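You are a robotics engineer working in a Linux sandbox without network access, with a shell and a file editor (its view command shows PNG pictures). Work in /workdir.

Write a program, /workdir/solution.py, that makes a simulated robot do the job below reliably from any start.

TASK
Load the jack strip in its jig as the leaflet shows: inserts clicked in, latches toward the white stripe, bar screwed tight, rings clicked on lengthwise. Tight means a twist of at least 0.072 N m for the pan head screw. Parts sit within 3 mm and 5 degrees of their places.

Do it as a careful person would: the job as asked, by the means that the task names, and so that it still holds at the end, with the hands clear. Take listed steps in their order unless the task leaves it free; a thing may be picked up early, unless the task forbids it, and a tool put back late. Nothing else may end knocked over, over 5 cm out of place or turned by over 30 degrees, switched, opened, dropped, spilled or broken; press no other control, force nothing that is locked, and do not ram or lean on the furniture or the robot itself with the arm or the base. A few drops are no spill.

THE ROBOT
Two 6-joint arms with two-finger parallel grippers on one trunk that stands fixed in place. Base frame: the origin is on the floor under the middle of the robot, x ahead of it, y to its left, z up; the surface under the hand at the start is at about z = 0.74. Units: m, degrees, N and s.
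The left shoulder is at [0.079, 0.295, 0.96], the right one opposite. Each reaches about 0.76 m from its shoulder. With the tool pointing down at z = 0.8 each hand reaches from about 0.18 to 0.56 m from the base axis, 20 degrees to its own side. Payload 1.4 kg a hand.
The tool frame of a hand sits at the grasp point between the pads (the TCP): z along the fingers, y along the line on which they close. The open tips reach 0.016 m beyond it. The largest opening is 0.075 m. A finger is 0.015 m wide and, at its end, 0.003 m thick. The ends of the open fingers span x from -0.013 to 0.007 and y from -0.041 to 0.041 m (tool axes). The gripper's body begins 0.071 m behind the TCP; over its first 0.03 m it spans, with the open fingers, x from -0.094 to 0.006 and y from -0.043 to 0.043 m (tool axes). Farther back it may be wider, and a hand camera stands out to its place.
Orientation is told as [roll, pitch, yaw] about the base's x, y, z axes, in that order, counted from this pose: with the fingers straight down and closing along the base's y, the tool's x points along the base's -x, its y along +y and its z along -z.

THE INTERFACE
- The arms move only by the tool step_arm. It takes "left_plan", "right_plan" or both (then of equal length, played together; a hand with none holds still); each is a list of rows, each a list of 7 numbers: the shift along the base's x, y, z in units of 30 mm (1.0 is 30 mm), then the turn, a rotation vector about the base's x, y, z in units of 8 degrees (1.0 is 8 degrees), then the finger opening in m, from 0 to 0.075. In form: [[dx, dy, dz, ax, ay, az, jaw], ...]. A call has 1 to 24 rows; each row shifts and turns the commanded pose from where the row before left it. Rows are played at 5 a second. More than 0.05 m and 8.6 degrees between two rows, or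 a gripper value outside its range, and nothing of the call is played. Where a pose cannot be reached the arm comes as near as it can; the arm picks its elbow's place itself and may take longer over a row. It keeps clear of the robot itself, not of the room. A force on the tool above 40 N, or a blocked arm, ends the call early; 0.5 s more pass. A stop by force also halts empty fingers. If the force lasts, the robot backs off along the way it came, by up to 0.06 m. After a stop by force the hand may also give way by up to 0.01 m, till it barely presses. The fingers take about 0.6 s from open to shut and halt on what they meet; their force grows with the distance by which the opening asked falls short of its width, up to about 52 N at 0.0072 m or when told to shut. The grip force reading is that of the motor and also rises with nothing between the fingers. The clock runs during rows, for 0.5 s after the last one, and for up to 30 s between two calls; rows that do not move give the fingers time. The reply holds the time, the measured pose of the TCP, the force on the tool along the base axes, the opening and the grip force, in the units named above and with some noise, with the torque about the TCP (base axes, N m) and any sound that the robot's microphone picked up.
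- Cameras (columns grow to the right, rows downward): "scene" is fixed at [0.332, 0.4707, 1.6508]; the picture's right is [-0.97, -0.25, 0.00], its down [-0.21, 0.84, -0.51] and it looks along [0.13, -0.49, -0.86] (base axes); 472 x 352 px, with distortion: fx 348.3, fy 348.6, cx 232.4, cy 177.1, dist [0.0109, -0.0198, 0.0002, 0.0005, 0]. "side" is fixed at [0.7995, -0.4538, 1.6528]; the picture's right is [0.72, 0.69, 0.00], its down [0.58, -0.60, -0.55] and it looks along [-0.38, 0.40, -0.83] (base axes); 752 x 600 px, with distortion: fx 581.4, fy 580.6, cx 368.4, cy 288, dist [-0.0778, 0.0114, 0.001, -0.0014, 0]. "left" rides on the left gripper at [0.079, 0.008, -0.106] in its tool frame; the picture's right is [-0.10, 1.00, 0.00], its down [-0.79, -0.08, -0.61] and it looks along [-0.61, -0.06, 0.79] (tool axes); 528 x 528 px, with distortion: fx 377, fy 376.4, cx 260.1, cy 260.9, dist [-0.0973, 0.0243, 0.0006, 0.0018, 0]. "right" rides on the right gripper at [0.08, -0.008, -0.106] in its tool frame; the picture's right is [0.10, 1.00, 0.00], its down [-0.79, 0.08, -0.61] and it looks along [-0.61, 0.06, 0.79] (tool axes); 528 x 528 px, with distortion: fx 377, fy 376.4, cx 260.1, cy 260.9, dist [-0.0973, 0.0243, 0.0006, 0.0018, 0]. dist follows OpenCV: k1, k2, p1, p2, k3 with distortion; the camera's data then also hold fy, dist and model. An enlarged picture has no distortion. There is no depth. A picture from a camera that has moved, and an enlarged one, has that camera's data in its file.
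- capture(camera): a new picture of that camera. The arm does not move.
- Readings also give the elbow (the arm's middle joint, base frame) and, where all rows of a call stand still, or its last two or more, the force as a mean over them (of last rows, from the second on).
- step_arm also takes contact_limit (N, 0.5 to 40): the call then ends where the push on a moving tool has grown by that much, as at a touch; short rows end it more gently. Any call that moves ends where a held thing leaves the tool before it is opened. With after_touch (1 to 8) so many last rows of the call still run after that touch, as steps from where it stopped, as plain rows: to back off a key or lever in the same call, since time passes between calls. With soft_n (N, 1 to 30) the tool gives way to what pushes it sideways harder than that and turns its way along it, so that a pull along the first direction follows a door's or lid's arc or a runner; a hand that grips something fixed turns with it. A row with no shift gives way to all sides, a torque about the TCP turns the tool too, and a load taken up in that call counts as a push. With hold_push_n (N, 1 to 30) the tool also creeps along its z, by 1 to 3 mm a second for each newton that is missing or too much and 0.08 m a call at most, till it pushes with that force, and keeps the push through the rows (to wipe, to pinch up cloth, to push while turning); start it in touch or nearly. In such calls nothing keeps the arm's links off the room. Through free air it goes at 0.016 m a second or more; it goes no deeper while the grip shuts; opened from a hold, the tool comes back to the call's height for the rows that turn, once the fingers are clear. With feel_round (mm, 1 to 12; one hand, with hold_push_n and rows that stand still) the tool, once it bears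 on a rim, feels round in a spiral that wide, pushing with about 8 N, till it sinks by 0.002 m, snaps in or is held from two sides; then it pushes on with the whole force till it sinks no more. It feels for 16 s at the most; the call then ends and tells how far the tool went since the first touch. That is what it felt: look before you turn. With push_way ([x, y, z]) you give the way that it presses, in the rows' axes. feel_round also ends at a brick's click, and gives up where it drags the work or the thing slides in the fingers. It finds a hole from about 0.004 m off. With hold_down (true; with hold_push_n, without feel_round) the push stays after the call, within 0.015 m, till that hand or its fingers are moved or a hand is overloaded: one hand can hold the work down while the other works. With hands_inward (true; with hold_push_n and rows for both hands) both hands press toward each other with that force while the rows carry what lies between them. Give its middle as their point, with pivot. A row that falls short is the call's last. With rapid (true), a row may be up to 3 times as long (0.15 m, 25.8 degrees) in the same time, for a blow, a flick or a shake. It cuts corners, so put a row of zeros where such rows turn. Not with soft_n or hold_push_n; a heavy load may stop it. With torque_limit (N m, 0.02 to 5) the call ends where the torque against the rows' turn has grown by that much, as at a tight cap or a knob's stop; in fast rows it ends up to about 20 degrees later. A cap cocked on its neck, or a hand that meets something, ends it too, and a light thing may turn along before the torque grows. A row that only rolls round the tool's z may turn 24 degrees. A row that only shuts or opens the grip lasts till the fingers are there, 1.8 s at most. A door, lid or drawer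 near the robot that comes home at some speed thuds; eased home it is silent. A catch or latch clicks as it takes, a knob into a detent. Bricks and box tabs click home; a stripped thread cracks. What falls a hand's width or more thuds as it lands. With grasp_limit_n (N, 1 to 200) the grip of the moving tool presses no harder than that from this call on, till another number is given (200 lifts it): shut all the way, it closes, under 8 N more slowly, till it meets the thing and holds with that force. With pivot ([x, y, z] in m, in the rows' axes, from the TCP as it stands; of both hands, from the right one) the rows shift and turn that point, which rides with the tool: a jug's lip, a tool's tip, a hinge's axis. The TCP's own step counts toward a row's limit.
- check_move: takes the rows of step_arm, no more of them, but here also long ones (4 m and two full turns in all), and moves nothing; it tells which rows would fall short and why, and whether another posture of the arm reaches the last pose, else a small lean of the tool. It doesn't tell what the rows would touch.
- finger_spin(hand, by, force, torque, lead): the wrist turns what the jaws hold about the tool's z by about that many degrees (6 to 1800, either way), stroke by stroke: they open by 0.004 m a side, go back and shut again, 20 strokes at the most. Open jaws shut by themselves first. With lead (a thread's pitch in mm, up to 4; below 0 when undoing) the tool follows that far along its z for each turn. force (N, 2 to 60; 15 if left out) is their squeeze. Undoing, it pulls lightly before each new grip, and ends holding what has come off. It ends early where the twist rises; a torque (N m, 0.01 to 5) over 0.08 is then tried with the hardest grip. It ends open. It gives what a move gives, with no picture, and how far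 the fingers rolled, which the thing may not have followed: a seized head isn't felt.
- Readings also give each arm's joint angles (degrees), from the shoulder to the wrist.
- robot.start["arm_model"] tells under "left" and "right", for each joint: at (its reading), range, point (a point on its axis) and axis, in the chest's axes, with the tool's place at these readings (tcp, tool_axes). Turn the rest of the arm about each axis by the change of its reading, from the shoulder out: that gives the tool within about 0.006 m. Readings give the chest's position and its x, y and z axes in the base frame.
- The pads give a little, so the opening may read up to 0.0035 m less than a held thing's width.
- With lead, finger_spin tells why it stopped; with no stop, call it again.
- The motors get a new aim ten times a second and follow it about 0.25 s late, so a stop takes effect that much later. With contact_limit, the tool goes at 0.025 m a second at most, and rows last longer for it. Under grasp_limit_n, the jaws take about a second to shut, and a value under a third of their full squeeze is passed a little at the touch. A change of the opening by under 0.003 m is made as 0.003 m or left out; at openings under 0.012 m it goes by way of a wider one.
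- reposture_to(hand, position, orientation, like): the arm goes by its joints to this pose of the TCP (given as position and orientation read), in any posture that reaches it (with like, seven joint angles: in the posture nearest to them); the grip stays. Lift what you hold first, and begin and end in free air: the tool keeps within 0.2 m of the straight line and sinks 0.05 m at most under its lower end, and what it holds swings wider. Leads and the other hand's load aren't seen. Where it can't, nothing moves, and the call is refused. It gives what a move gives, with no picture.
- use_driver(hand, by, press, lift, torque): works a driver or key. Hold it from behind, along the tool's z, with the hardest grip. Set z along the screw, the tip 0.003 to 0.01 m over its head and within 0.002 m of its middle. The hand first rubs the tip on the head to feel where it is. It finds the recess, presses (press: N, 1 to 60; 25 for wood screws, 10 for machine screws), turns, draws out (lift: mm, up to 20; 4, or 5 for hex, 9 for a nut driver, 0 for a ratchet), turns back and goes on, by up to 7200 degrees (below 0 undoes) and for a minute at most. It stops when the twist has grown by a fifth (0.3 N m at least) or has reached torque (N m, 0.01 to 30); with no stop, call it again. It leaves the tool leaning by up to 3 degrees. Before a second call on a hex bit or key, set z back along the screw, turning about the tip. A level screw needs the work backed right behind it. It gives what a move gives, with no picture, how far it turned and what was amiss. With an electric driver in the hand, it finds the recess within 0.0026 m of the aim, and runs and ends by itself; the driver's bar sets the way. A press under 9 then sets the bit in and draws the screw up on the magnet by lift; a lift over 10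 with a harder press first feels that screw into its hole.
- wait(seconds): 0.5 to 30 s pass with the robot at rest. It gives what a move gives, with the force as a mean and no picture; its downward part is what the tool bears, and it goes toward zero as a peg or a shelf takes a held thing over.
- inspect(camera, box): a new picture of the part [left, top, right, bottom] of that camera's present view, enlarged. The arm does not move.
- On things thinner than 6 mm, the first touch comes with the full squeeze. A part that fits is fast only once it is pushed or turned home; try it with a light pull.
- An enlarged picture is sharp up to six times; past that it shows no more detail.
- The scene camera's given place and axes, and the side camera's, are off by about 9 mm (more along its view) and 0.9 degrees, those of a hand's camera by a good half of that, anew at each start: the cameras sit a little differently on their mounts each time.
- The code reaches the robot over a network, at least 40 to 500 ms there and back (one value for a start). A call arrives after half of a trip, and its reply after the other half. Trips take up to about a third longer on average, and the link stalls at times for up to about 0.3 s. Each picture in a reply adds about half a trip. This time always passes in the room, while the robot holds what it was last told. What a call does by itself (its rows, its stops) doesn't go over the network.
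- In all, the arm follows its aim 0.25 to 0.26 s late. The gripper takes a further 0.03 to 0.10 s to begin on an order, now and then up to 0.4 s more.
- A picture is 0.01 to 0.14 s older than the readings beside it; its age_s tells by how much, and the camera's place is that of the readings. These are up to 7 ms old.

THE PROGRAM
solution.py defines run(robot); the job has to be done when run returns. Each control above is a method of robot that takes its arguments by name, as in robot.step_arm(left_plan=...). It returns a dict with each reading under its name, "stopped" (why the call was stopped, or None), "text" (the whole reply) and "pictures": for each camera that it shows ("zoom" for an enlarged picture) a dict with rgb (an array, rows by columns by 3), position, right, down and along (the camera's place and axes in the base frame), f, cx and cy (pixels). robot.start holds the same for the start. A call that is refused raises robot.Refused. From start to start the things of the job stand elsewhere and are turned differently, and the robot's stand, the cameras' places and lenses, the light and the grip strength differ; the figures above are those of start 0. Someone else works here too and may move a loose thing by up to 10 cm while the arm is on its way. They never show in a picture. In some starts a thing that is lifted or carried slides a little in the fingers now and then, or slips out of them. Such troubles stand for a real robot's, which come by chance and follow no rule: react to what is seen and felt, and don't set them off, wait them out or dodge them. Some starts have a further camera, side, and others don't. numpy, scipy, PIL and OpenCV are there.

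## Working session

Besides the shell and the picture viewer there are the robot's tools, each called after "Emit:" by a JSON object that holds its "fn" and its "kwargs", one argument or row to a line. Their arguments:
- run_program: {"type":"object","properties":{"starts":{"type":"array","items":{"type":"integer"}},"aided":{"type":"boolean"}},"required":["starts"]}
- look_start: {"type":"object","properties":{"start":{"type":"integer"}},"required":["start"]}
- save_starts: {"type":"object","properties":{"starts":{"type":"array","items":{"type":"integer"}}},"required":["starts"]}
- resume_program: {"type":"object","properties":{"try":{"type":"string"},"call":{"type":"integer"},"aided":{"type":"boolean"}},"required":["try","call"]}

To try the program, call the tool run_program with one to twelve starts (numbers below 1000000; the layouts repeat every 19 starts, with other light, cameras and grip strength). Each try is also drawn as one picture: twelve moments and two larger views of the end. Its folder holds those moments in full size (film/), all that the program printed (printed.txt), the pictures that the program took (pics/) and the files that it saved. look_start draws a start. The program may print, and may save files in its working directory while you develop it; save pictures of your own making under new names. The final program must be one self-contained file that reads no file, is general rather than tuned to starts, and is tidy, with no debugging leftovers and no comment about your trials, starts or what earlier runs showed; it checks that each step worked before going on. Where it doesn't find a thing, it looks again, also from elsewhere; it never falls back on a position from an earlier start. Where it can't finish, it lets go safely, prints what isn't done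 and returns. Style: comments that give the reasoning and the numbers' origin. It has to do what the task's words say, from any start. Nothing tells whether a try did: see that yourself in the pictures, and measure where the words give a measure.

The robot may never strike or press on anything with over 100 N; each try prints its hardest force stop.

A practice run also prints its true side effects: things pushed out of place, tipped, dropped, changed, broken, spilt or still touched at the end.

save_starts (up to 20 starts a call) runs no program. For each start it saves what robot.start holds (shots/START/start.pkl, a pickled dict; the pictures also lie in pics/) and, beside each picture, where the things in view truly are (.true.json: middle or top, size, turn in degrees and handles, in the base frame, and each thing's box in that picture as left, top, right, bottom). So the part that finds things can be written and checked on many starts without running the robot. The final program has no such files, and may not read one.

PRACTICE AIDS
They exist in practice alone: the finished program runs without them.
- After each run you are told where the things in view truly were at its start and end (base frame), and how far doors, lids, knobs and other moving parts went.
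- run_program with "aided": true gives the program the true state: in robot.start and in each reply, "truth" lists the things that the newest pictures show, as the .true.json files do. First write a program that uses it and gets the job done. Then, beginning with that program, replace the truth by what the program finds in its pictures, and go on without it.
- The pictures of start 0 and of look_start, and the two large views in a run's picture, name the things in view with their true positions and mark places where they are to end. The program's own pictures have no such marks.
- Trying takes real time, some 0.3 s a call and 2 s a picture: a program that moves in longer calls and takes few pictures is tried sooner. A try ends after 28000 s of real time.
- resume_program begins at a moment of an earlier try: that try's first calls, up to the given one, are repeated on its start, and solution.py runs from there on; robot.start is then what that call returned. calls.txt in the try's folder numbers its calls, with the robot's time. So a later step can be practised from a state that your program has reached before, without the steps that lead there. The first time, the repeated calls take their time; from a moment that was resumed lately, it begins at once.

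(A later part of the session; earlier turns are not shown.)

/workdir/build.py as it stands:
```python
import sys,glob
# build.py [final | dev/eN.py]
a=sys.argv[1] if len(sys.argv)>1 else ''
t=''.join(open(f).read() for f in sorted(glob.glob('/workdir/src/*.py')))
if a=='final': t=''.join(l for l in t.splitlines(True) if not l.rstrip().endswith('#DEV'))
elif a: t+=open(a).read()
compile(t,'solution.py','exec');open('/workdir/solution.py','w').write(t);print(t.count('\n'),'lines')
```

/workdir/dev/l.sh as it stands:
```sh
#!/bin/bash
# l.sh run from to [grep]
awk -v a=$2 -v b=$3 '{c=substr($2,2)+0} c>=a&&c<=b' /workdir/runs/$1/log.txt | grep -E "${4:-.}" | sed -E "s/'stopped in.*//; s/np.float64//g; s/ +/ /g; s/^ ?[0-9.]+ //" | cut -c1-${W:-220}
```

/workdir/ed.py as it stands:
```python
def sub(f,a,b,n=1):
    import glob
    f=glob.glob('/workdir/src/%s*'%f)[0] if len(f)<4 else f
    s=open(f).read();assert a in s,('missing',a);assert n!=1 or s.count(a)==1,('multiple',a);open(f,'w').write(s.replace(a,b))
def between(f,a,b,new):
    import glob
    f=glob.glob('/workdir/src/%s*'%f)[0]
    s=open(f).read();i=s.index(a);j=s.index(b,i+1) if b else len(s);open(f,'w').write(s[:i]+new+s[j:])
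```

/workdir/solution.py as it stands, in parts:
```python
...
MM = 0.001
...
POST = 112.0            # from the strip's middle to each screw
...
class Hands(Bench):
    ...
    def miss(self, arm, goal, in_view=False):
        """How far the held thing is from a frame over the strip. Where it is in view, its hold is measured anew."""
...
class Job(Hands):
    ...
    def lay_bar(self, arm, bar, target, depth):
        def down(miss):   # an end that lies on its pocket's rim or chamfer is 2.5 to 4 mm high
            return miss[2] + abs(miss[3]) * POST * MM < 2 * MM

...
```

```bash
cd /workdir && python3 - <<'E'
from ed import *
sub('90','abs(miss[3]) * POST * MM < 2 * MM','abs(miss[3]) * POST * MM < 1.5 * MM')
E
python3 build.py && python3 -c "import solution" && python3 -m pyflakes solution.py 2>&1 | head
```

```text
2071 lines
python3.13: No module named pyflakes
```

Emit:
{"fn": "run_program", "kwargs": {
  "starts": [47,48,49,50,51,52,53,54,55,56,57,58],
  "aided": true
}}

```text
start 47: the program ran to its end; ended at 2534 s after 1264 calls; force stops 0; side effects: none; picture: runs/021_start47/film.png
truly, at the start (base frame, m): cable support bar middle [0.502, 0.221, 0.746], turned 6.0 degrees; blue data jack middle [0.4, 0.289, 0.755], turned -95.0 degrees; yellow phone jack middle [0.429, -0.263, 0.755], turned -85.0 degrees; white coax coupler middle [0.537, 0.318, 0.757], turned -55.0 degrees; blue data jack middle [0.344, -0.236, 0.755], turned -22.0 degrees; green fiber coupler middle [0.395, -0.321, 0.756], turned -105.0 degrees; red alarm jack middle [0.417, 0.164, 0.755], turned 72.0 degrees; blue data jack middle [0.459, 0.339, 0.755], turned -148.0 degrees; white coax coupler middle [0.526, -0.221, 0.757], turned -113.0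 degrees; yellow phone jack middle [0.497, -0.367, 0.755], turned 26.0 degrees; green fiber coupler middle [0.458, -0.185, 0.756], turned -100.0 degrees; pan head screw middle [0.6, 0.36, 0.757], turned -90.0 degrees; orange cable ring middle [0.6, -0.245, 0.762], turned 0.0 degrees; orange cable ring middle [0.6, -0.295, 0.762], turned 0.0 degrees; jack strip middle [0.505, 0.0, 0.784], turned -90.0 degrees
truly, at the end (base frame, m): cable support bar middle [0.505, -0.001, 0.809], turned -90.0 degrees; blue data jack middle [0.505, 0.029, 0.775], turned -90.0 degrees; yellow phone jack middle [0.505, 0.068, 0.777], turned -91.0 degrees; white coax coupler middle [0.505, 0.048, 0.778], turned -90.0 degrees; blue data jack middle [0.505, -0.03, 0.775], turned -90.0 degrees; green fiber coupler middle [0.505, -0.088, 0.777], turned -90.0 degrees; red alarm jack middle [0.505, -0.01, 0.776], turned -90.0 degrees; blue data jack middle [0.505, 0.087, 0.776], turned -90.0 degrees; white coax coupler middle [0.505, -0.049, 0.778], turned -90.0 degrees; yellow phone jack middle [0.505, -0.069, 0.776], turned -91.0 degrees; green fiber coupler middle [0.505, 0.009, 0.777], turned -90.0 degrees; pan head screw middle [0.505, 0.112, 0.804], turned 142.0 degrees; orange cable ring middle [0.505, 0.049, 0.825], turned 90.0 degrees; pan head screw middle [0.505, -0.112, 0.804], turned -146.0 degrees; orange cable ring middle [0.505, -0.051, 0.825], turned 90.0 degrees
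All done.

start 48: the program ran to its end; ended at 2406 s after 1199 calls; force stops 0; side effects: none; picture: runs/021_start48/film.png
truly, at the start (base frame, m): cable support bar middle [0.564, 0.213, 0.746], turned 2.0 degrees; blue data jack middle [0.481, 0.255, 0.755], turned -120.0 degrees; yellow phone jack middle [0.373, -0.193, 0.755], turned -69.0 degrees; white coax coupler middle [0.425, 0.336, 0.757], turned -53.0 degrees; blue data jack middle [0.478, -0.209, 0.755], turned 37.0 degrees; green fiber coupler middle [0.347, -0.276, 0.756], turned -101.0 degrees; red alarm jack middle [0.547, 0.302, 0.755], turned 85.0 degrees; blue data jack middle [0.49, 0.299, 0.755], turned -143.0 degrees; white coax coupler middle [0.42, -0.147, 0.757], turned -73.0 degrees; yellow phone jack middle [0.54, -0.346, 0.755], turned 9.0 degrees; green fiber coupler middle [0.412, -0.313, 0.756], turned -58.0 degrees; pan head screw middle [0.6, 0.36, 0.757], turned -90.0 degrees; orange cable ring middle [0.6, -0.245, 0.762], turned 0.0 degrees; orange cable ring middle [0.6, -0.295, 0.762], turned 0.0 degrees
truly, at the end (base frame, m): cable support bar middle [0.505, -0.001, 0.81], turned -90.0 degrees; blue data jack middle [0.505, 0.029, 0.776], turned -90.0 degrees; yellow phone jack middle [0.504, 0.068, 0.776], turned -91.0 degrees; white coax coupler middle [0.505, 0.048, 0.778], turned -90.0 degrees; blue data jack middle [0.505, -0.03, 0.777], turned -90.0 degrees; green fiber coupler middle [0.505, 0.009, 0.777], turned -90.0 degrees; red alarm jack middle [0.505, -0.01, 0.776], turned -91.0 degrees; blue data jack middle [0.505, 0.087, 0.776], turned -90.0 degrees; white coax coupler middle [0.505, -0.049, 0.778], turned -90.0 degrees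; yellow phone jack middle [0.505, -0.069, 0.776], turned -90.0 degrees; green fiber coupler middle [0.505, -0.088, 0.777], turned -90.0 degrees; pan head screw middle [0.505, 0.112, 0.804], turned -127.0 degrees; orange cable ring middle [0.505, 0.049, 0.825], turned 90.0 degrees; pan head screw middle [0.505, -0.112, 0.804], turned -124.0 degrees; orange cable ring middle [0.505, -0.051, 0.825], turned 90.0 degrees
All done.

start 49: the program ran to its end; ended at 2657 s after 1394 calls; force stops 1, the hardest at 40 N; side effects: none; picture: runs/021_start49/film.png
truly, at the start (base frame, m): cable support bar middle [0.525, 0.184, 0.746], turned -15.0 degrees; blue data jack middle [0.473, 0.253, 0.755], turned -116.0 degrees; yellow phone jack middle [0.382, -0.211, 0.755], turned -31.0 degrees; white coax coupler middle [0.424, 0.305, 0.757], turned -87.0 degrees; blue data jack middle [0.484, -0.215, 0.755], turned -24.0 degrees; green fiber coupler middle [0.465, -0.345, 0.756], turned -76.0 degrees; red alarm jack middle [0.529, 0.261, 0.755], turned 121.0 degrees; blue data jack middle [0.489, 0.312, 0.755], turned -128.0 degrees; white coax coupler middle [0.417, -0.264, 0.757], turned -117.0 degrees; yellow phone jack middle [0.465, -0.264, 0.755], turned 15.0 degrees; green fiber coupler middle [0.529, -0.22, 0.756], turned -121.0 degrees; pan head screw middle [0.6, 0.36, 0.757], turned -90.0 degrees; orange cable ring middle [0.6, -0.245, 0.762], turned 0.0 degrees; orange cable ring middle [0.6, -0.295, 0.762], turned 0.0 degrees; cross screwdriver middle [0.553, -0.429, 0.755], turned 13.0 degrees
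truly, at the end (base frame, m): cable support bar middle [0.505, -0.001, 0.809], turned -90.0 degrees; blue data jack middle [0.505, 0.029, 0.776], turned -90.0 degrees; yellow phone jack middle [0.505, 0.068, 0.776], turned -90.0 degrees; white coax coupler middle [0.505, 0.048, 0.778], turned -90.0 degrees; blue data jack middle [0.505, -0.03, 0.776], turned -90.0 degrees; green fiber coupler middle [0.505, -0.088, 0.777], turned -90.0 degrees; red alarm jack middle [0.505, -0.01, 0.776], turned -90.0 degrees; blue data jack middle [0.505, 0.087, 0.776], turned -90.0 degrees; white coax coupler middle [0.505, -0.049, 0.778], turned -91.0 degrees; yellow phone jack middle [0.505, -0.069, 0.776], turned -91.0 degrees; green fiber coupler middle [0.505, 0.009, 0.777], turned -90.0 degrees; pan head screw middle [0.505, 0.111, 0.804], turned -142.0 degrees; orange cable ring middle [0.505, 0.049, 0.825], turned 89.0 degrees; pan head screw middle [0.504, -0.113, 0.804], turned -144.0 degrees; orange cable ring middle [0.505, -0.051, 0.825], turned 90.0 degrees; cross screwdriver middle [0.553, -0.429, 0.755], turned 13.0 degrees
the white insert in port 8: it missed its hole
All done.

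start 50: the program ran to its end; ended at 2556 s after 1323 calls; force stops 0; side effects: none; picture: runs/021_start50/film.png
truly, at the start (base frame, m): cable support bar middle [0.544, 0.203, 0.746], turned 1.0 degrees; blue data jack middle [0.484, 0.265, 0.755], turned -71.0 degrees; yellow phone jack middle [0.401, -0.169, 0.755], turned -45.0 degrees; white coax coupler middle [0.538, 0.377, 0.757], turned -73.0 degrees; blue data jack middle [0.521, -0.244, 0.755], turned 24.0 degrees; green fiber coupler middle [0.428, -0.336, 0.756], turned -68.0 degrees; red alarm jack middle [0.426, 0.272, 0.755], turned 70.0 degrees; blue data jack middle [0.427, 0.335, 0.755], turned -153.0 degrees; white coax coupler middle [0.436, -0.265, 0.757], turned -98.0 degrees; yellow phone jack middle [0.557, -0.31, 0.755], turned -21.0 degrees; green fiber coupler middle [0.423, -0.222, 0.756], turned -93.0 degrees; pan head screw middle [0.6, 0.36, 0.757], turned -90.0 degrees; orange cable ring middle [0.6, -0.245, 0.762], turned 0.0 degrees; orange cable ring middle [0.6, -0.295, 0.762], turned 0.0 degrees; cross screwdriver middle [0.436, -0.444, 0.755], turned 2.0 degrees
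truly, at the end (base frame, m): cable support bar middle [0.504, -0.001, 0.809], turned -90.0 degrees; blue data jack middle [0.505, 0.029, 0.775], turned -90.0 degrees; yellow phone jack middle [0.505, 0.068, 0.776], turned -90.0 degrees; white coax coupler middle [0.505, 0.048, 0.778], turned -90.0 degrees; blue data jack middle [0.505, -0.03, 0.776], turned -90.0 degrees; green fiber coupler middle [0.505, -0.088, 0.777], turned -90.0 degrees; red alarm jack middle [0.505, -0.01, 0.776], turned -90.0 degrees; blue data jack middle [0.505, 0.087, 0.776], turned -88.0 degrees; white coax coupler middle [0.505, -0.049, 0.778], turned -90.0 degrees; yellow phone jack middle [0.505, -0.069, 0.776], turned -90.0 degrees; green fiber coupler middle [0.505, 0.009, 0.777], turned -90.0 degrees; pan head screw middle [0.505, 0.111, 0.804], turned 63.0 degrees; orange cable ring middle [0.504, 0.049, 0.825], turned 91.0 degrees; pan head screw middle [0.505, -0.113, 0.804], turned -146.0 degrees; orange cable ring middle [0.504, -0.051, 0.825], turned 90.0 degrees; cross screwdriver middle [0.436, -0.444, 0.755], turned 2.0 degrees
All done.

start 51: the program ran to its end; ended at 2584 s after 1313 calls; force stops 0; side effects: none; picture: runs/021_start51/film.png
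truly, at the start (base frame, m): cable support bar middle [0.521, 0.198, 0.746], turned 12.0 degrees; blue data jack middle [0.401, 0.289, 0.755], turned -94.0 degrees; yellow phone jack middle [0.423, -0.264, 0.755], turned -75.0 degrees; white coax coupler middle [0.498, 0.366, 0.757], turned -94.0 degrees; blue data jack middle [0.341, -0.187, 0.755], turned 26.0 degrees; green fiber coupler middle [0.494, -0.325, 0.756], turned -97.0 degrees; red alarm jack middle [0.519, 0.297, 0.755], turned 73.0 degrees; blue data jack middle [0.359, 0.326, 0.755], turned -99.0 degrees; white coax coupler middle [0.524, -0.228, 0.757], turned -85.0 degrees; yellow phone jack middle [0.522, -0.27, 0.755], turned 18.0 degrees; green fiber coupler middle [0.431, -0.193, 0.756], turned -99.0 degrees; pan head screw middle [0.6, 0.36, 0.757], turned -90.0 degrees; orange cable ring middle [0.6, -0.245, 0.762], turned 0.0 degrees; pan head screw middle [0.6, 0.31, 0.757], turned -90.0 degrees; orange cable ring middle [0.6, -0.295, 0.762], turned 0.0 degrees; jack strip middle [0.505, 0.0, 0.784], turned -90.0 degrees
truly, at the end (base frame, m): cable support bar middle [0.505, -0.001, 0.809], turned -90.0 degrees; blue data jack middle [0.505, 0.029, 0.776], turned -90.0 degrees; yellow phone jack middle [0.505, 0.068, 0.776], turned -90.0 degrees; white coax coupler middle [0.505, 0.049, 0.778], turned -89.0 degrees; blue data jack middle [0.505, -0.029, 0.776], turned -90.0 degrees; green fiber coupler middle [0.505, -0.088, 0.777], turned -90.0 degrees; red alarm jack middle [0.505, -0.01, 0.776], turned -89.0 degrees; blue data jack middle [0.505, 0.088, 0.776], turned -90.0 degrees; white coax coupler middle [0.505, -0.049, 0.778], turned -90.0 degrees; yellow phone jack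 middle [0.505, -0.068, 0.776], turned -90.0 degrees; green fiber coupler middle [0.505, 0.01, 0.777], turned -90.0 degrees; pan head screw middle [0.505, 0.112, 0.804], turned -127.0 degrees; orange cable ring middle [0.505, 0.049, 0.825], turned 90.0 degrees; pan head screw middle [0.505, -0.112, 0.804], turned -110.0 degrees; orange cable ring middle [0.505, -0.051, 0.825], turned 90.0 degrees; cross screwdriver middle [0.599, -0.415, 0.755], turned -12.0 degrees
the blue insert in port 7: it is no longer where it was seen
the bar: it slipped out of the fingers
All done.

start 52: the program ran to its end; ended at 2414 s after 1344 calls; force stops 1, the hardest at 40 N; side effects: none; picture: runs/021_start52/film.png
truly, at the start (base frame, m): cable support bar middle [0.531, 0.206, 0.746], turned -9.0 degrees; blue data jack middle [0.388, 0.286, 0.755], turned -92.0 degrees; yellow phone jack middle [0.369, -0.104, 0.755], turned -84.0 degrees; white coax coupler middle [0.542, 0.35, 0.757], turned -69.0 degrees; blue data jack middle [0.363, -0.168, 0.755], turned 2.0 degrees; green fiber coupler middle [0.478, -0.384, 0.756], turned -104.0 degrees; red alarm jack middle [0.546, 0.264, 0.755], turned 76.0 degrees; blue data jack middle [0.441, 0.33, 0.755], turned -107.0 degrees; white coax coupler middle [0.428, -0.261, 0.757], turned -71.0 degrees; yellow phone jack middle [0.551, -0.337, 0.755], turned -13.0 degrees; green fiber coupler middle [0.524, -0.25, 0.756], turned -108.0 degrees; pan head screw middle [0.6, 0.36, 0.757], turned -90.0 degrees; orange cable ring middle [0.6, -0.245, 0.762], turned 0.0 degrees; orange cable ring middle [0.6, -0.295, 0.762], turned 0.0 degrees; jack strip middle [0.505, 0.0, 0.784], turned -90.0 degrees
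truly, at the end (base frame, m): cable support bar middle [0.505, -0.001, 0.81], turned -90.0 degrees; blue data jack middle [0.505, 0.029, 0.776], turned -90.0 degrees; yellow phone jack middle [0.505, 0.068, 0.776], turned -90.0 degrees; white coax coupler middle [0.505, 0.048, 0.778], turned -90.0 degrees; blue data jack middle [0.504, -0.03, 0.776], turned -90.0 degrees; green fiber coupler middle [0.504, -0.088, 0.777], turned -91.0 degrees; red alarm jack middle [0.504, -0.01, 0.776], turned -90.0 degrees; blue data jack middle [0.505, 0.087, 0.776], turned -90.0 degrees; white coax coupler middle [0.504, -0.049, 0.778], turned -90.0 degrees; yellow phone jack middle [0.504, -0.069, 0.776], turned -90.0 degrees; green fiber coupler middle [0.505, 0.009, 0.777], turned -90.0 degrees; pan head screw middle [0.504, -0.113, 0.804], turned -99.0 degrees; orange cable ring middle [0.505, 0.049, 0.825], turned 90.0 degrees; orange cable ring middle [0.505, -0.051, 0.825], turned 90.0 degrees; cross screwdriver middle [0.601, -0.443, 0.755], turned 9.0 degrees
the blue insert in port 1: it is no longer where it was seen
the left screw: it is not where it was let go
All done.

start 53: the program ran to its end; ended at 2729 s after 1278 calls; force stops 0; side effects: none; picture: runs/021_start53/film.png
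truly, at the start (base frame, m): cable support bar middle [0.571, 0.192, 0.746], turned -18.0 degrees; blue data jack middle [0.363, 0.266, 0.755], turned -94.0 degrees; yellow phone jack middle [0.465, -0.193, 0.755], turned -67.0 degrees; white coax coupler middle [0.519, 0.377, 0.757], turned -88.0 degrees; blue data jack middle [0.387, -0.155, 0.755], turned 33.0 degrees; green fiber coupler middle [0.356, -0.276, 0.756], turned -100.0 degrees; red alarm jack middle [0.467, 0.27, 0.755], turned 54.0 degrees; blue data jack middle [0.502, 0.336, 0.755], turned -123.0 degrees; white coax coupler middle [0.549, -0.198, 0.757], turned -90.0 degrees; yellow phone jack middle [0.434, -0.367, 0.755], turned -28.0 degrees; green fiber coupler middle [0.539, -0.299, 0.756], turned -124.0 degrees; pan head screw middle [0.6, 0.36, 0.757], turned -90.0 degrees; orange cable ring middle [0.6, -0.245, 0.762], turned 0.0 degrees; pan head screw middle [0.6, 0.31, 0.757], turned -90.0 degrees; orange cable ring middle [0.6, -0.295, 0.762], turned 0.0 degrees; cross screwdriver middle [0.667, -0.422, 0.755], turned -22.0 degrees
truly, at the end (base frame, m): cable support bar middle [0.505, -0.001, 0.81], turned -90.0 degrees; blue data jack middle [0.505, 0.029, 0.776], turned -90.0 degrees; yellow phone jack middle [0.505, 0.068, 0.776], turned -90.0 degrees; white coax coupler middle [0.505, 0.048, 0.778], turned -90.0 degrees; blue data jack middle [0.505, -0.03, 0.776], turned -90.0 degrees; green fiber coupler middle [0.505, 0.009, 0.777], turned -90.0 degrees; red alarm jack middle [0.505, -0.01, 0.776], turned -89.0 degrees; blue data jack middle [0.505, 0.087, 0.776], turned -91.0 degrees; white coax coupler middle [0.505, -0.049, 0.778], turned -90.0 degrees; yellow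 phone jack middle [0.505, -0.069, 0.776], turned -90.0 degrees; green fiber coupler middle [0.505, -0.088, 0.777], turned -90.0 degrees; pan head screw middle [0.505, 0.111, 0.804], turned 167.0 degrees; orange cable ring middle [0.505, 0.049, 0.825], turned 90.0 degrees; pan head screw middle [0.505, -0.113, 0.804], turned -127.0 degrees; orange cable ring middle [0.505, -0.051, 0.825], turned 89.0 degrees
All done.

start 54: the program ran to its end; ended at 2457 s after 1346 calls; force stops 0; side effects: none; picture: runs/021_start54/film.png
truly, at the start (base frame, m): cable support bar middle [0.562, 0.195, 0.746], turned 1.0 degrees; blue data jack middle [0.384, 0.261, 0.755], turned -79.0 degrees; yellow phone jack middle [0.349, -0.141, 0.755], turned -65.0 degrees; white coax coupler middle [0.434, 0.284, 0.757], turned -123.0 degrees; blue data jack middle [0.555, -0.173, 0.755], turned 23.0 degrees; green fiber coupler middle [0.411, -0.238, 0.756], turned -114.0 degrees; red alarm jack middle [0.485, 0.284, 0.755], turned 98.0 degrees; blue data jack middle [0.535, 0.284, 0.755], turned -109.0 degrees; white coax coupler middle [0.611, -0.154, 0.757], turned -61.0 degrees; yellow phone jack middle [0.455, -0.225, 0.755], turned 34.0 degrees; green fiber coupler middle [0.433, -0.317, 0.756], turned -76.0 degrees; pan head screw middle [0.6, 0.36, 0.757], turned -90.0 degrees; orange cable ring middle [0.6, -0.245, 0.762], turned 0.0 degrees; pan head screw middle [0.6, 0.31, 0.757], turned -90.0 degrees; orange cable ring middle [0.6, -0.295, 0.762], turned 0.0 degrees; cross screwdriver middle [0.518, -0.417, 0.755], turned -4.0 degrees
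truly, at the end (base frame, m): cable support bar middle [0.505, -0.001, 0.809], turned -90.0 degrees; blue data jack middle [0.505, 0.029, 0.776], turned -90.0 degrees; yellow phone jack middle [0.505, 0.068, 0.776], turned -90.0 degrees; white coax coupler middle [0.505, 0.048, 0.778], turned -90.0 degrees; blue data jack middle [0.505, -0.03, 0.776], turned -89.0 degrees; green fiber coupler middle [0.505, 0.009, 0.777], turned -90.0 degrees; red alarm jack middle [0.505, -0.01, 0.776], turned -89.0 degrees; blue data jack middle [0.505, 0.087, 0.776], turned -89.0 degrees; white coax coupler middle [0.505, -0.049, 0.778], turned -90.0 degrees; yellow phone jack middle [0.505, -0.069, 0.776], turned -90.0 degrees; green fiber coupler middle [0.505, -0.088, 0.777], turned -90.0 degrees; pan head screw middle [0.505, 0.111, 0.804], turned 21.0 degrees; orange cable ring middle [0.505, 0.049, 0.825], turned 90.0 degrees; pan head screw middle [0.505, -0.113, 0.804], turned -98.0 degrees; orange cable ring middle [0.505, -0.051, 0.825], turned 90.0 degrees; cross screwdriver middle [0.518, -0.417, 0.755], turned -4.0 degrees
All done.

start 55: the program ran to its end; ended at 2538 s after 1331 calls; force stops 0; side effects: none; picture: runs/021_start55/film.png
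truly, at the start (base frame, m): cable support bar middle [0.591, 0.211, 0.746], turned 0.0 degrees; blue data jack middle [0.372, 0.293, 0.755], turned -97.0 degrees; yellow phone jack middle [0.355, -0.106, 0.755], turned -99.0 degrees; white coax coupler middle [0.436, 0.244, 0.757], turned -80.0 degrees; blue data jack middle [0.454, -0.179, 0.755], turned -22.0 degrees; green fiber coupler middle [0.355, -0.321, 0.756], turned -129.0 degrees; red alarm jack middle [0.436, 0.288, 0.755], turned 72.0 degrees; blue data jack middle [0.5, 0.361, 0.755], turned -98.0 degrees; white coax coupler middle [0.415, -0.267, 0.757], turned -69.0 degrees; yellow phone jack middle [0.462, -0.302, 0.755], turned 3.0 degrees; green fiber coupler middle [0.55, -0.284, 0.756], turned -95.0 degrees; pan head screw middle [0.6, 0.36, 0.757], turned -90.0 degrees; orange cable ring middle [0.6, -0.245, 0.762], turned 0.0 degrees; pan head screw middle [0.6, 0.31, 0.757], turned -90.0 degrees; orange cable ring middle [0.6, -0.295, 0.762], turned 0.0 degrees; jack strip middle [0.505, 0.0, 0.784], turned -90.0 degrees
truly, at the end (base frame, m): cable support bar middle [0.505, -0.001, 0.809], turned -90.0 degrees; blue data jack middle [0.505, 0.029, 0.776], turned -90.0 degrees; yellow phone jack middle [0.505, 0.068, 0.776], turned -90.0 degrees; white coax coupler middle [0.505, 0.048, 0.778], turned -90.0 degrees; blue data jack middle [0.505, -0.03, 0.776], turned -90.0 degrees; green fiber coupler middle [0.505, -0.088, 0.777], turned -90.0 degrees; red alarm jack middle [0.505, -0.01, 0.776], turned -88.0 degrees; blue data jack middle [0.505, 0.087, 0.776], turned -91.0 degrees; white coax coupler middle [0.505, -0.049, 0.778], turned -90.0 degrees; yellow phone jack middle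 [0.505, -0.069, 0.776], turned -90.0 degrees; green fiber coupler middle [0.505, 0.009, 0.777], turned -90.0 degrees; pan head screw middle [0.505, 0.111, 0.804], turned -131.0 degrees; orange cable ring middle [0.505, 0.049, 0.825], turned 90.0 degrees; pan head screw middle [0.505, -0.113, 0.804], turned 114.0 degrees; orange cable ring middle [0.505, -0.051, 0.825], turned 89.0 degrees; cross screwdriver middle [0.511, -0.423, 0.755], turned -16.0 degrees
the right ring: it missed its hole
All done.

start 56: the program ran to its end; ended at 2533 s after 1244 calls; force stops 1, the hardest at 41 N; side effects: none; picture: runs/021_start56/film.png
truly, at the start (base frame, m): cable support bar middle [0.489, 0.23, 0.746], turned -6.0 degrees; blue data jack middle [0.429, 0.294, 0.755], turned -100.0 degrees; yellow phone jack middle [0.534, -0.227, 0.755], turned -104.0 degrees; white coax coupler middle [0.541, 0.352, 0.757], turned -83.0 degrees; blue data jack middle [0.354, -0.261, 0.755], turned 11.0 degrees; green fiber coupler middle [0.398, -0.317, 0.756], turned -112.0 degrees; red alarm jack middle [0.482, 0.279, 0.755], turned 94.0 degrees; blue data jack middle [0.548, 0.28, 0.755], turned -111.0 degrees; white coax coupler middle [0.583, -0.132, 0.757], turned -105.0 degrees; yellow phone jack middle [0.49, -0.316, 0.755], turned -12.0 degrees; green fiber coupler middle [0.549, -0.302, 0.756], turned -91.0 degrees; pan head screw middle [0.6, 0.36, 0.757], turned -90.0 degrees; orange cable ring middle [0.6, -0.245, 0.762], turned 0.0 degrees; pan head screw middle [0.6, 0.31, 0.757], turned -90.0 degrees; orange cable ring middle [0.6, -0.295, 0.762], turned 0.0 degrees; cross screwdriver middle [0.603, -0.429, 0.755], turned -3.0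 degrees
truly, at the end (base frame, m): cable support bar middle [0.558, 0.005, 0.748], turned -90.0 degrees; blue data jack middle [0.506, 0.089, 0.783], turned -91.0 degrees; yellow phone jack middle [0.506, 0.069, 0.782], turned -90.0 degrees; white coax coupler middle [0.506, 0.05, 0.784], turned -90.0 degrees; blue data jack middle [0.505, -0.028, 0.779], turned -88.0 degrees; green fiber coupler middle [0.505, -0.086, 0.778], turned -91.0 degrees; red alarm jack middle [0.505, -0.009, 0.78], turned -90.0 degrees; blue data jack middle [0.505, 0.03, 0.781], turned -90.0 degrees; white coax coupler middle [0.505, -0.048, 0.781], turned -90.0 degrees; yellow phone jack middle [0.504, -0.067, 0.779], turned -90.0 degrees; green fiber coupler middle [0.505, 0.011, 0.781], turned -91.0 degrees; pan head screw middle [0.6, 0.36, 0.757], turned -90.0 degrees; orange cable ring middle [0.6, -0.245, 0.762], turned 0.0 degrees; pan head screw middle [0.6, 0.31, 0.757], turned -90.0 degrees; orange cable ring middle [0.6, -0.295, 0.762], turned 0.0 degrees; cross screwdriver middle [0.603, -0.429, 0.755], turned -3.0 degrees
the white insert in port 8: it landed on something
the bar: it landed on something
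the bar: it is not where it was let go
the bar: it is no longer where it was seen
the bar: no hand can get a grip on it
the bar: no hand can get a grip on it
the bar: it is no longer where it was seen
the bar: no hand can get a grip on it
the bar: no hand can get a grip on it
no bar part is to be seen
gave up on the bar
Traceback (most recent call last):
  File "solution.py", line 2063, in run
    job.install(steps[0])
    ~~~~~~~~~~~^^^^^^^^^^
  File "solution.py", line 1816, in install
    raise Trouble(f"gave up on {step.name}")
<run_path>.Trouble: gave up on the bar
Not done: the bar, the left screw, the right screw, the left ring, the right ring

start 57: the program ran to its end; ended at 2441 s after 1368 calls; force stops 1, the hardest at 40 N; side effects: none; picture: runs/021_start57/film.png
truly, at the start (base frame, m): cable support bar middle [0.46, 0.203, 0.746], turned 1.0 degrees; blue data jack middle [0.405, 0.258, 0.755], turned -94.0 degrees; yellow phone jack middle [0.41, -0.199, 0.755], turned -84.0 degrees; white coax coupler middle [0.541, 0.344, 0.757], turned -69.0 degrees; blue data jack middle [0.368, -0.307, 0.755], turned 1.0 degrees; green fiber coupler middle [0.481, -0.373, 0.756], turned -111.0 degrees; red alarm jack middle [0.443, 0.279, 0.755], turned 86.0 degrees; blue data jack middle [0.375, 0.334, 0.755], turned -137.0 degrees; white coax coupler middle [0.664, -0.112, 0.757], turned -57.0 degrees; yellow phone jack middle [0.436, -0.318, 0.755], turned 7.0 degrees; green fiber coupler middle [0.556, -0.287, 0.756], turned -84.0 degrees; pan head screw middle [0.6, 0.36, 0.757], turned -90.0 degrees; orange cable ring middle [0.6, -0.245, 0.762], turned 0.0 degrees; pan head screw middle [0.6, 0.31, 0.757], turned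 -90.0 degrees; orange cable ring middle [0.6, -0.295, 0.762], turned 0.0 degrees; jack strip middle [0.505, 0.0, 0.784], turned -90.0 degrees
truly, at the end (base frame, m): cable support bar middle [0.505, -0.001, 0.809], turned -90.0 degrees; blue data jack middle [0.505, 0.029, 0.775], turned -90.0 degrees; yellow phone jack middle [0.505, 0.068, 0.776], turned -90.0 degrees; white coax coupler middle [0.505, -0.049, 0.778], turned -90.0 degrees; blue data jack middle [0.505, -0.03, 0.776], turned -90.0 degrees; green fiber coupler middle [0.505, -0.088, 0.777], turned -91.0 degrees; red alarm jack middle [0.505, -0.01, 0.777], turned -89.0 degrees; blue data jack middle [0.505, 0.087, 0.776], turned -90.0 degrees; white coax coupler middle [0.505, 0.048, 0.778], turned -90.0 degrees; yellow phone jack middle [0.505, -0.069, 0.776], turned -90.0 degrees; green fiber coupler middle [0.505, 0.009, 0.777], turned -90.0 degrees; pan head screw middle [0.505, 0.112, 0.804], turned -166.0 degrees; orange cable ring middle [0.505, 0.049, 0.825], turned 90.0 degrees; pan head screw middle [0.505, -0.112, 0.804], turned -150.0 degrees; orange cable ring middle [0.505, -0.051, 0.825], turned 90.0 degrees
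the blue insert in port 1: it is no longer where it was seen
the yellow insert in port 2: it missed its hole
the white insert in port 8: it is no longer where it was seen
All done.

start 58: the program ran to its end; ended at 4178 s after 2022 calls; force stops 0; side effects: none; picture: runs/021_start58/film.png
truly, at the start (base frame, m): cable support bar middle [0.518, 0.201, 0.746], turned 3.0 degrees; blue data jack middle [0.475, 0.277, 0.755], turned -111.0 degrees; yellow phone jack middle [0.374, -0.161, 0.755], turned -98.0 degrees; white coax coupler middle [0.403, 0.245, 0.757], turned -115.0 degrees; blue data jack middle [0.411, -0.19, 0.755], turned 4.0 degrees; green fiber coupler middle [0.415, -0.238, 0.756], turned -100.0 degrees; red alarm jack middle [0.516, 0.27, 0.755], turned 59.0 degrees; blue data jack middle [0.517, 0.343, 0.755], turned -114.0 degrees; white coax coupler middle [0.419, -0.14, 0.757], turned -69.0 degrees; yellow phone jack middle [0.511, -0.232, 0.755], turned 4.0 degrees; green fiber coupler middle [0.627, -0.174, 0.756], turned -97.0 degrees; pan head screw middle [0.6, 0.36, 0.757], turned -90.0 degrees; orange cable ring middle [0.6, -0.245, 0.762], turned 0.0 degrees; orange cable ring middle [0.6, -0.295, 0.762], turned 0.0 degrees; cross screwdriver middle [0.527, -0.436, 0.755], turned 23.0 degrees
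truly, at the end (base frame, m): cable support bar middle [0.5, -0.001, 0.813], turned -90.0 degrees; blue data jack middle [0.507, 0.029, 0.78], turned -90.0 degrees; yellow phone jack middle [0.507, 0.068, 0.78], turned -90.0 degrees; white coax coupler middle [0.507, 0.048, 0.782], turned -90.0 degrees; blue data jack middle [0.507, -0.03, 0.78], turned -90.0 degrees; green fiber coupler middle [0.506, -0.088, 0.781], turned -91.0 degrees; red alarm jack middle [0.507, -0.01, 0.78], turned -90.0 degrees; blue data jack middle [0.507, 0.087, 0.781], turned -91.0 degrees; white coax coupler middle [0.506, -0.049, 0.782], turned -90.0 degrees; yellow phone jack middle [0.506, -0.069, 0.78], turned -90.0 degrees; green fiber coupler middle [0.507, 0.009, 0.781], turned -90.0 degrees; pan head screw middle [0.501, 0.112, 0.809], turned -11.0 degrees; orange cable ring middle [0.6, -0.245, 0.762], turned 0.0 degrees; pan head screw middle [0.485, 0.11, 0.767], turned 50.0 degrees; orange cable ring middle [0.6, -0.295, 0.762], turned 0.0 degrees; cross screwdriver middle [0.527, -0.436, 0.755], turned 23.0 degrees
the left screw: it fell out of its hole
the left screw: it landed on something
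the left screw: it landed on something
the left screw: it landed on something
the left screw: it does not get tight
the left screw: it fell out of its hole
the left screw: no hand can get a grip on it
the left screw: no hand can get a grip on it
the left screw: no hand can get a grip on it
the left screw: no hand can get a grip on it
gave up on the left screw
Traceback (most recent call last):
  File "solution.py", line 2063, in run
    job.install(steps[0])
    ~~~~~~~~~~~^^^^^^^^^^
  File "solution.py", line 1816, in install
    raise Trouble(f"gave up on {step.name}")
<run_path>.Trouble: gave up on the left screw
Not done: the left screw, the right screw, the left ring, the right ring
```

```bash
cd /workdir/dev; cp -r ../src ../old/src6; W=150 ./l.sh 021_start56 0 99999 'STEP|TROUBLE' | sed -n 9,16p;  W=150 ./l.sh 021_start58 0 99999 'STEP|TROUBLE' | sed -n 10,16p; grep -h "TRUE jack strip" ../runs/021_start5{6,8}/log.txt | awk '{print $2,$6,$7,$8,$9,$10}' | tr '\n' ';'
```

```text
c388 STEP the white insert in port 3 0
c428 STEP the white insert in port 8 0
c466 TROUBLE it landed on something
c466 STEP the white insert in port 8 1
c533 STEP the bar 0
c635 TROUBLE it landed on something
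c635 STEP the bar 1
c697 TROUBLE it is not where it was let go
c485 STEP the white insert in port 8 0
c515 STEP the bar 0
c554 STEP the left screw 0
c939 TROUBLE it fell out of its hole
c939 STEP the left screw 1
c1036 TROUBLE it landed on something
c1036 STEP the left screw 2
c5 [0.505, 0.0, 0.784] -90.00 0;c218 [0.505, -0.001, 0.784] -90.00 0;c354 [0.505, -0.001, 0.786] -90.00 0;c424 [0.505, 0.0, 0.785] -90.00 1;c440 [0.501, 0.0, 0.788] -90.00 11;c442 [0.502, 0.0, 0.788] -90.00 9;c444 [0.501, 0.0, 0.788] -90.00 10;c452 [0.506, -0.001, 0.788] -90.00 2;c454 [0.506, 0.0, 0.788] -90.00 2;c462 [0.506, 0.001, 0.788] -90.00 2;c469 [0.505, 0.002, 0.788] -90.00 2;c506 [0.506, 0.002, 0.788] -90.00 2;c523 [0.505, 0.001, 0.788] -90.00 2;c529 [0.506, 0.001, 0.789] -90.00 2;c620 [0.505, 0.001, 0.788] -91.00 2;c5 [0.505, 0.0, 0.784] -90.00 0;c198 [0.505, 0.0, 0.785] -90.00 0;c511 [0.505, 0.0, 0.786] -90.00 1;c626 [0.505, 0.0, 0.785] -90.00 1;c635 [0.504, 0.0, 0.785] -90.00 1;c643 [0.504, 0.0, 0.784] -90.00 1;c644 [0.505, 0.0, 0.789] -91.00 2;c645 [0.505, 0.0, 0.788] -90.00 2;c653 [0.506, 0.0, 0.788] -91.00 2;c656 [0.505, 0.001, 0.788] -90.00 2;c683 [0.508, 0.001, 0.791] -92.00 4;c684 [0.506, 0.002, 0.788] -91.00 2;c691 [0.506, 0.001, 0.788] -91.00 2;c693 [0.505, 0.002, 0.788] -91.00 2;c700 [0.505, 0.002, 0.788] -90.00 2;c701 [0.506, 0.003, 0.789] -91.00 3;c702 [0.506, 0.003, 0.788] -91.00 2;c709 [0.505, 0.003, 0.788] -90.00 2;c710 [0.507, 0.002, 0.789] -91.00 2;c711 [0.507, 0.003, 0.788] -91.00 2;c725 [0.505, 0.003, 0.789] -91.00 3;c733 [0.507, 0.001, 0.788] -91.00 2;c802 [0.507, 0.0, 0.788] -91.00 2;c803 [0.506, 0.0, 0.789] -91.00 2;c826 [0.505, -0.001, 0.788] -90.00 2;c827 [0.503, 0.0, 0.788] -90.00 6;c828 [0.504, 0.0, 0.788] -91.00 9;c829 [0.502, 0.0, 0.788] -91.00 12;c840 [0.502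, 0.0, 0.788] -91.00 11;c841 [0.502, -0.001, 0.788] -91.00 11;c843 [0.503, 0.0, 0.785] -90.00 4;c863 [0.505, 0.0, 0.784] -90.00 1;c870 [0.506, -0.001, 0.788] -91.00 2;c879 [0.505, -0.001, 0.788] -91.00 4;c921 [0.503, -0.001, 0.788] -91.00 9;c949 [0.507, -0.001, 0.788] -91.00 2;c964 [0.502, 0.0, 0.788] -90.00 11;c991 [0.508, -0.001, 0.788] -91.00 2;c996 [0.508, -0.001, 0.788] -92.00 2;c1039 [0.509, -0.001, 0.788] -92.00 2;c1148 [0.507, -0.001, 0.788] -91.00 3;c1149 [0.506, -0.001, 0.788] -91.00 4;c1150 [0.506, -0.001, 0.788] -91.00 5;c1161 [0.505, -0.001, 0.788] -91.00 6;c1162 [0.505, 0.0, 0.788] -91.00 7;c1163 [0.504, 0.0, 0.788] -91.00 8;c1164 [0.503, 0.0, 0.788] -91.00 11;c1166 [0.503, 0.0, 0.788] -91.00 12;c1180 [0.504, 0.0, 0.788] -91.00 10;c1198 [0.504, 0.0, 0.788] -91.00 11;c1215 [0.503, -0.001, 0.788] -91.00 12;c1240 [0.503, -0.001, 0.788] -91.00 11;c1255 [0.505, 0.0, 0.788] -91.00 9;c1258 [0.505, 0.0, 0.788] -91.00 8;c1263 [0.504, 0.0, 0.788] -92.00 9;c1318 [0.502, 0.0, 0.789] -91.00 14;c1333 [0.503, 0.0, 0.788] -90.00 11;c1334 [0.503, 0.0, 0.788] -90.00 13;c1365 [0.501, 0.0, 0.789] -90.00 17;c1366 [0.504, 0.0, 0.788] -90.00 11;c1392 [0.504, -0.001, 0.788] -90.00 11;c1596 [0.503, 0.0, 0.788] -90.00 12;c1642 [0.503, 0.0, 0.789] -90.00 14;c1866 [0.505, 0.0, 0.788] -90.00 11;c1867 [0.504, 0.0, 0.788] -90.00 12;c1926 [0.505, 0.0, 0.788] -90.00 12;
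```

```bash
cd /workdir/dev && W=135 ./l.sh 021_start56 388 405 'take|leaving'; W=135 ./l.sh 021_start56 412 445 'mv|over|TRUE (jack|white|yellow|blue)|STEP|travel|take' | cut -c1-160; echo; W=135 ./l.sh 021_start56 349 357 'mv|over|TRUE (jack)|STEP|travel'; echo;  W=135 ./l.sh 021_start58 506 515 'mv|over|TRUE (jack)|STEP|travel'
```

```text
c388 take white 3.56 left 9.40 [ -0. -15. -83.]
c398 leaving [(3.3248058186317624), (12.144755118407067)]
c413 mv l 1 [-0.3 53. 44.5] lag [-2.2 0.7 0.2 -0.2 0.2 -0.1] F [-4. 1.8 0.2] T [-0.03, 0.04, -0.02] jaw 7.80 45.70 
c415 TRUE white coax coupler [0.506, 0.047, 0.789] -90.00 0
c415 mv l 1 [ 2.1 51.9 45.5] lag [-0.2 -0. 0.9 -0.5 -0. -0.1] F [-6.7 4.5 -0.6] T [0.01, -0.02, -0.01] jaw 7.80 45.10 
c417 TRUE white coax coupler [0.505, 0.047, 0.788] -90.00 0
c417 mv l 1 [ 1.1 51.7 44.6] lag [-0.8 -0.2 0.3 -0.4 -0. -0.1] F [ 3.8 -1.3 0.6] T [-0.03, 0.04, 0.01] jaw 7.80 45.50 
c419 TRUE white coax coupler [0.505, 0.048, 0.781] -90.00 0
c419 mv l 5 [ 1.3 52.5 36.9] lag [-0.7 -0. 1.6 -0.4 -0. -0.1] F [-0.2 0.2 1.7] T [0.04, 0.04, 0.01] jaw 7.80 45.40 
c420 over [ 0.13 0.35 4.01 0.02 -0.11 -0.02]
c421 TRUE white coax coupler [0.505, 0.048, 0.779] -90.00 0
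c421 mv l 4 [ 1.7 53.1 34.8] lag [-0.4 0.6 3.8 -0.3 -0. -0. ] F [ 7.5 -3.1 5.7] T [0.0, -0.02, 0.0] jaw 7.80 45.60 
c422 mv l 4 [ 1.3 53.1 33.5] lag [-0.7 0.6 7.6 -0.3 -0. -0. ] F [ 3.2 -0.5 11.3] T [0.0, -0.03, -0.05] jaw 7.80 45.20 
c423 TRUE white coax coupler [0.505, 0.048, 0.778] -90.00 0
c423 mv l 4 [ 0.9 53.1 32. ] lag [-1. 0.5 11. -0.3 -0.1 -0. ] F [ 4. -0.2 16.3] T [0.05, -0.02, -0.05] jaw 7.80 45.50 ['heard: snap']
c424 TRUE blue data jack [0.505, -0.03, 0.776] -90.00 1
c424 TRUE blue data jack [0.505, 0.029, 0.777] -90.00 0
c424 TRUE yellow phone jack [0.505, -0.068, 0.777] -90.00 0
c424 TRUE jack strip [0.505, 0.0, 0.785] -90.00 1
c424 mv l 2 [ 0.9 52.4 36.2] lag [-1.1 -0. 0.2 -0.2 -0. -0. ] F [-9.3 4.8 -2.2] T [0.04, 0.01, -0.02] jaw 7.80 45.40 
c425 TRUE blue data jack [0.505, 0.088, 0.776] -91.00 1
c425 TRUE white coax coupler [0.505, 0.049, 0.778] -90.00 0
c425 TRUE yellow phone jack [0.505, -0.068, 0.777] -90.00 1
c425 mv l 3 [ 2.1 52.4 36.9] lag [ 0.1 -0. 0.9 -0.3 -0.1 -0. ] F [-5.2 2.2 0.7] T [0.0, -0.07, -0.03] jaw 15.00 0.10 
c426 mv l 1 [ 1.9 51.8 37.7] lag [ 0.4 -0.6 -0.6 -0.3 -0.2 -0. ] F [-4.9 3.2 -1.5] T [-0.04, -0.06, -0.02] jaw 15.00 0.20 
c427 mv l 3 [ 0.8 52.5 57.7] lag [-0.2 -0.1 -3. -0.3 -0. -0. ] F [-0.6 0.2 -2.4] T [-0.04, -0.04, 0.02] jaw 15.00 0.00 
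c428 mv l 0 [ 0.3 52.8 56.3] lag [-0.5 0.3 -1.4 0.1 0.1 -0. ] F [ 7. -3.2 -0.2] T [-0.03, 0.02, 0.04] jaw 15.00 0.00 reset 
c428 STEP the white insert in port 8 0
c428 take white 6.76 right 9.40 [ -0. -25. 75.]
c428 travel left height 57.85
c429 mv l 29 [-265.8 439.5 174.7] lag [20.6 -1.4 0.7 -0.3 -1. -5.3] F [1.8 1.6 0.7] T [-0.04, -0.07, -0.02] jaw 15.00 0.00 
c430 mv l 29 [-285.4 440.7 174. ] lag [ 1.6 0. 0.3 -0.2 -0.4 -0.4] F [2.2 1.4 1.2] T [-0.01, -0.03, -0.02] jaw 15.00 0.10 
c430 travel right height 34.53
c431 mv r 30 [ 65.9 -185.6 54.1] lag [ -6.5 -44.9 20.3 -2. 2.8 -8.1] F [-7.2 -0.3 1. ] T [-0.02, 0.05, -0.01] jaw 21.00 0.00 
c432 mv r 30 [ 72.1 -140.6 34.4] lag [-0.6 -1.5 -0.1 -0.5 0.4 -0.3] F [2.7 0.4 2.2] T [-0.08, 0.02, -0.03] jaw 21.00 0.10 
c434 mv r 3 [ 76.9 -136.7 20.5] lag [-0.7 -1.7 -1.3 -0.3 0.2 -0.1] F [ 8.8 1.2 -2.8] T [-0.1, 0.01, 0.01] jaw 21.00 0.10 
c435 mv r 2 [ 78.7 -135. 15. ] lag [ 0.6 -0.9 0.7 -0.3 -0.2 -0.1] F [4.9 0.9 0.7] T [-0.09, 0.08, -0.03] jaw 21.00 0.10 
c436 mv r 1 [ 77.7 -134.4 11.9] lag [-0. -0.4 -0.3 -0.3 -0.3 -0. ] F [-10.9 -2.4 0.2] T [-0.02, -0.06, 0.04] jaw 21.00 0.10 
c437 TRUE white coax coupler [0.584, -0.131, 0.758] -105.00 0
c437 mv r 4 [ 79.1 -133.4 12.9] lag [ 1.4 0.6 0.7 -0. -0.5 -0.1] F [-2.9 -1.5 0.9] T [0.0, -0.1, 0.05] jaw 8.10 29.90 
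c438 TRUE white coax coupler [0.581, -0.132, 0.778] -105.00 0
c438 mv r 5 [ 76.9 -135. 34.7] lag [ 0.2 0.1 -1.9 -0. 0.2 0.1] F [ 0.1 -0.1 -2.3] T [0.04, -0.04, 0.01] jaw 8.10 29.40 
c439 travel right height 76.66
c440 TRUE blue data jack [0.503, 0.088, 0.78] -91.00 11
c440 TRUE yellow phone jack [0.503, 0.068, 0.779] -90.00 11
c440 TRUE white coax coupler [0.503, 0.049, 0.781] -90.00 11
c440 TRUE blue data jack [0.502, -0.029, 0.779] -90.00 11
c440 TRUE blue data jack [0.503, 0.029, 0.779] -90.00 11
c440 TRUE white coax coupler [0.511, -0.055, 0.815] -85.00 4
c440 TRUE yellow phone jack [0.5, -0.068, 0.78] -90.00 18
c440 TRUE jack strip [0.501, 0.0, 0.788] -90.00 11
c440 mv r 11 [ 3.5 -57.5 69.8] lag [ 3.5 -1.8 0.6 -0.2 -1. 0.2] F [-9.1 -3.9 -0.7] T [-0.04, -0.11, 0.03] jaw 8.10 29.60 
c441 TRUE white coax coupler [0.51, -0.055, 0.814] -85.00 4
c442 TRUE blue data jack [0.504, 0.088, 0.78] -91.00 10
c442 TRUE yellow phone jack [0.503, 0.068, 0.78] -90.00 10
c442 TRUE white coax coupler [0.503, 0.049, 0.782] -90.00 9
c442 TRUE blue data jack [0.503, -0.029, 0.779] -90.00 9
c442 TRUE blue data jack [0.503, 0.029, 0.78] -90.00 10
c442 TRUE white coax coupler [0.51, -0.054, 0.814] -87.00 2
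c442 TRUE yellow phone jack [0.501, -0.068, 0.78] -90.00 17
c442 TRUE jack strip [0.502, 0.0, 0.788] -90.00 9
c442 mv r 5 [ 4.3 -58.1 71.4] lag [ 6.4 -3.4 1.4 -1.1 -2. 0.2] F [6.7 1.2 5.1] T [-0.17, -0.06, 0.02] jaw 8.10 29.30 
c443 TRUE blue data jack [0.503, 0.088, 0.78] -91.00 10
c443 TRUE blue data jack [0.503, -0.029, 0.779] -90.00 10
c444 TRUE yellow phone jack [0.503, 0.068, 0.779] -90.00 10
c444 TRUE white coax coupler [0.503, 0.049, 0.782] -90.00 10
c444 TRUE white coax coupler [0.509, -0.053, 0.814] -88.00 1
c444 TRUE jack strip [0.501, 0.0, 0.788] -90.00 10
c444 mv r 3 [ 3.3 -56.9 68.8] lag [ 9.6 -4.1 1.3 -1. -2.6 0.2] F [7.3 0.3 4.6] T [-0.19, -0.11, -0.01] jaw 8.10 29.00 

c349 over [ 0.21 -0.36 4.03 -0.26 0.12 -0.11]
c350 mv r 4 [-0. 2.5 34.5] lag [-0.6 -0.2 2.1 -0.4 0.3 0.1] F [-7.8 -3.4 2.5] T [0.0, -0.1, 0.04] jaw 19.80 59.70 
c351 mv r 4 [-0.9 3.2 33.6] lag [-1.5 0.6 6.3 -0.2 0.4 0.1] F [4.1 1.3 8.6] T [-0.12, -0.17, 0.06] jaw 19.80 60.00 
c352 mv r 4 [-1.5 3.4 32.1] lag [-2. 0.8 9.8 -0. 0.6 -0. ] F [-0.8 -3. 13.7] T [-0.15, -0.13, 0.06] jaw 19.80 60.20 
c353 mv r 4 [-1.7 3.9 30.4] lag [-2.2 1.3 13.2 0.4 0.7 -0. ] F [ 1.4 -0.5 19.2] T [-0.27, -0.21, 0.09] jaw 19.80 60.20 ['heard: snap']
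c354 TRUE jack strip [0.505, -0.001, 0.786] -90.00 0
c354 mv r 3 [-0.2 3.8 35.7] lag [-0.8 1.1 -1.6 0.1 0.6 -0.1] F [-9.1 -5.2 -2. ] T [0.08, 0.05, 0.01] jaw 19.80 59.70 
c355 mv r 3 [-0.9 2.8 35.2] lag [-1.5 0.2 -2.1 0.1 0.5 -0.2] F [ 7.1 3.6 -0.3] T [0.0, 0.0, -0.02] jaw 26.70 0.00 
c356 mv r 2 [ 0.8 4.8 38.2] lag [-0.1 1.7 -2.7 0.2 0.1 -0. ] F [ 6.3 2.8 -2.1] T [0.03, 0.04, -0.04] jaw 26.70 0.00 
c357 mv r 3 [ 2.1 4.4 61.2] lag [ 1.7 1.9 -1.2 0.4 -0.2 -0.1] F [-6.3 -2.8 -1.1] T [0.05, -0.06, 0.03] jaw 26.70 0.10 

c506 mv r 4 [ -0.7 -51.1 35.6] lag [-0.9 0.4 -1.8 -0.2 0.1 0.1] F [8.3 4.5 3.2] T [-0.04, 0.04, 0.02] jaw 8.20 26.90 
c507 over [-0.16 -0.81 2.35 -0.31 -0.1 0.02]
c508 mv r 4 [ 0.1 -51.5 34.4] lag [-0.3 -0.1 1.9 -0.2 0. 0.1] F [6.3 3.8 5. ] T [-0.01, 0.03, 0.03] jaw 8.20 26.10 
c509 mv r 4 [ -0.4 -51.6 33.2] lag [-0.8 -0.1 5.7 -0.2 0. 0.1] F [2.1 2.2 9.3] T [0.04, 0.04, 0.09] jaw 8.20 26.90 
c510 mv r 4 [ -0.7 -51.4 31.2] lag [-1.1 0.1 8.7 -0.3 0.1 -0. ] F [-7.8 -4.1 13.5] T [0.1, 0.04, 0.07] jaw 8.20 27.40 ['heard: snap']
c511 TRUE jack strip [0.505, 0.0, 0.786] -90.00 1
c511 mv r 2 [ -0. -50.8 36. ] lag [-0.5 0.6 -1.5 -0.3 0. -0. ] F [-10.3 -6.9 -3.5] T [0.02, -0.11, 0.0] jaw 8.20 27.40 
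c512 mv r 3 [ 0.9 -49.7 37.1] lag [ 0.4 1.7 -0.4 -0.1 -0.2 0. ] F [-5.5 -3.1 -0.4] T [0.01, -0.01, 0.01] jaw 15.10 0.00 
c513 mv r 1 [ 1.1 -50.5 37.6] lag [ 1.1 1.4 -1.8 -0.1 -0.3 -0. ] F [ 4.1 2.3 -0.6] T [-0.03, 0.0, 0.0] jaw 15.10 0.10 
c514 mv r 3 [ -1.1 -51.2 59.6] lag [-0.5 0.9 -2.2 -0.1 -0.2 0.1] F [-2.3 -1.8 -1.4] T [-0.01, -0.05, 0.01] jaw 15.10 0.10 
c515 mv r 0 [ -0.9 -51.3 59.4] lag [ 0.2 -0.1 -0.2 -0. -0. -0.1] F [2.1 1.7 1.1] T [0.02, -0.01, -0.05] jaw 15.10 0.00 reset 
c515 STEP the bar 0
c515 travel right height 60.13
```

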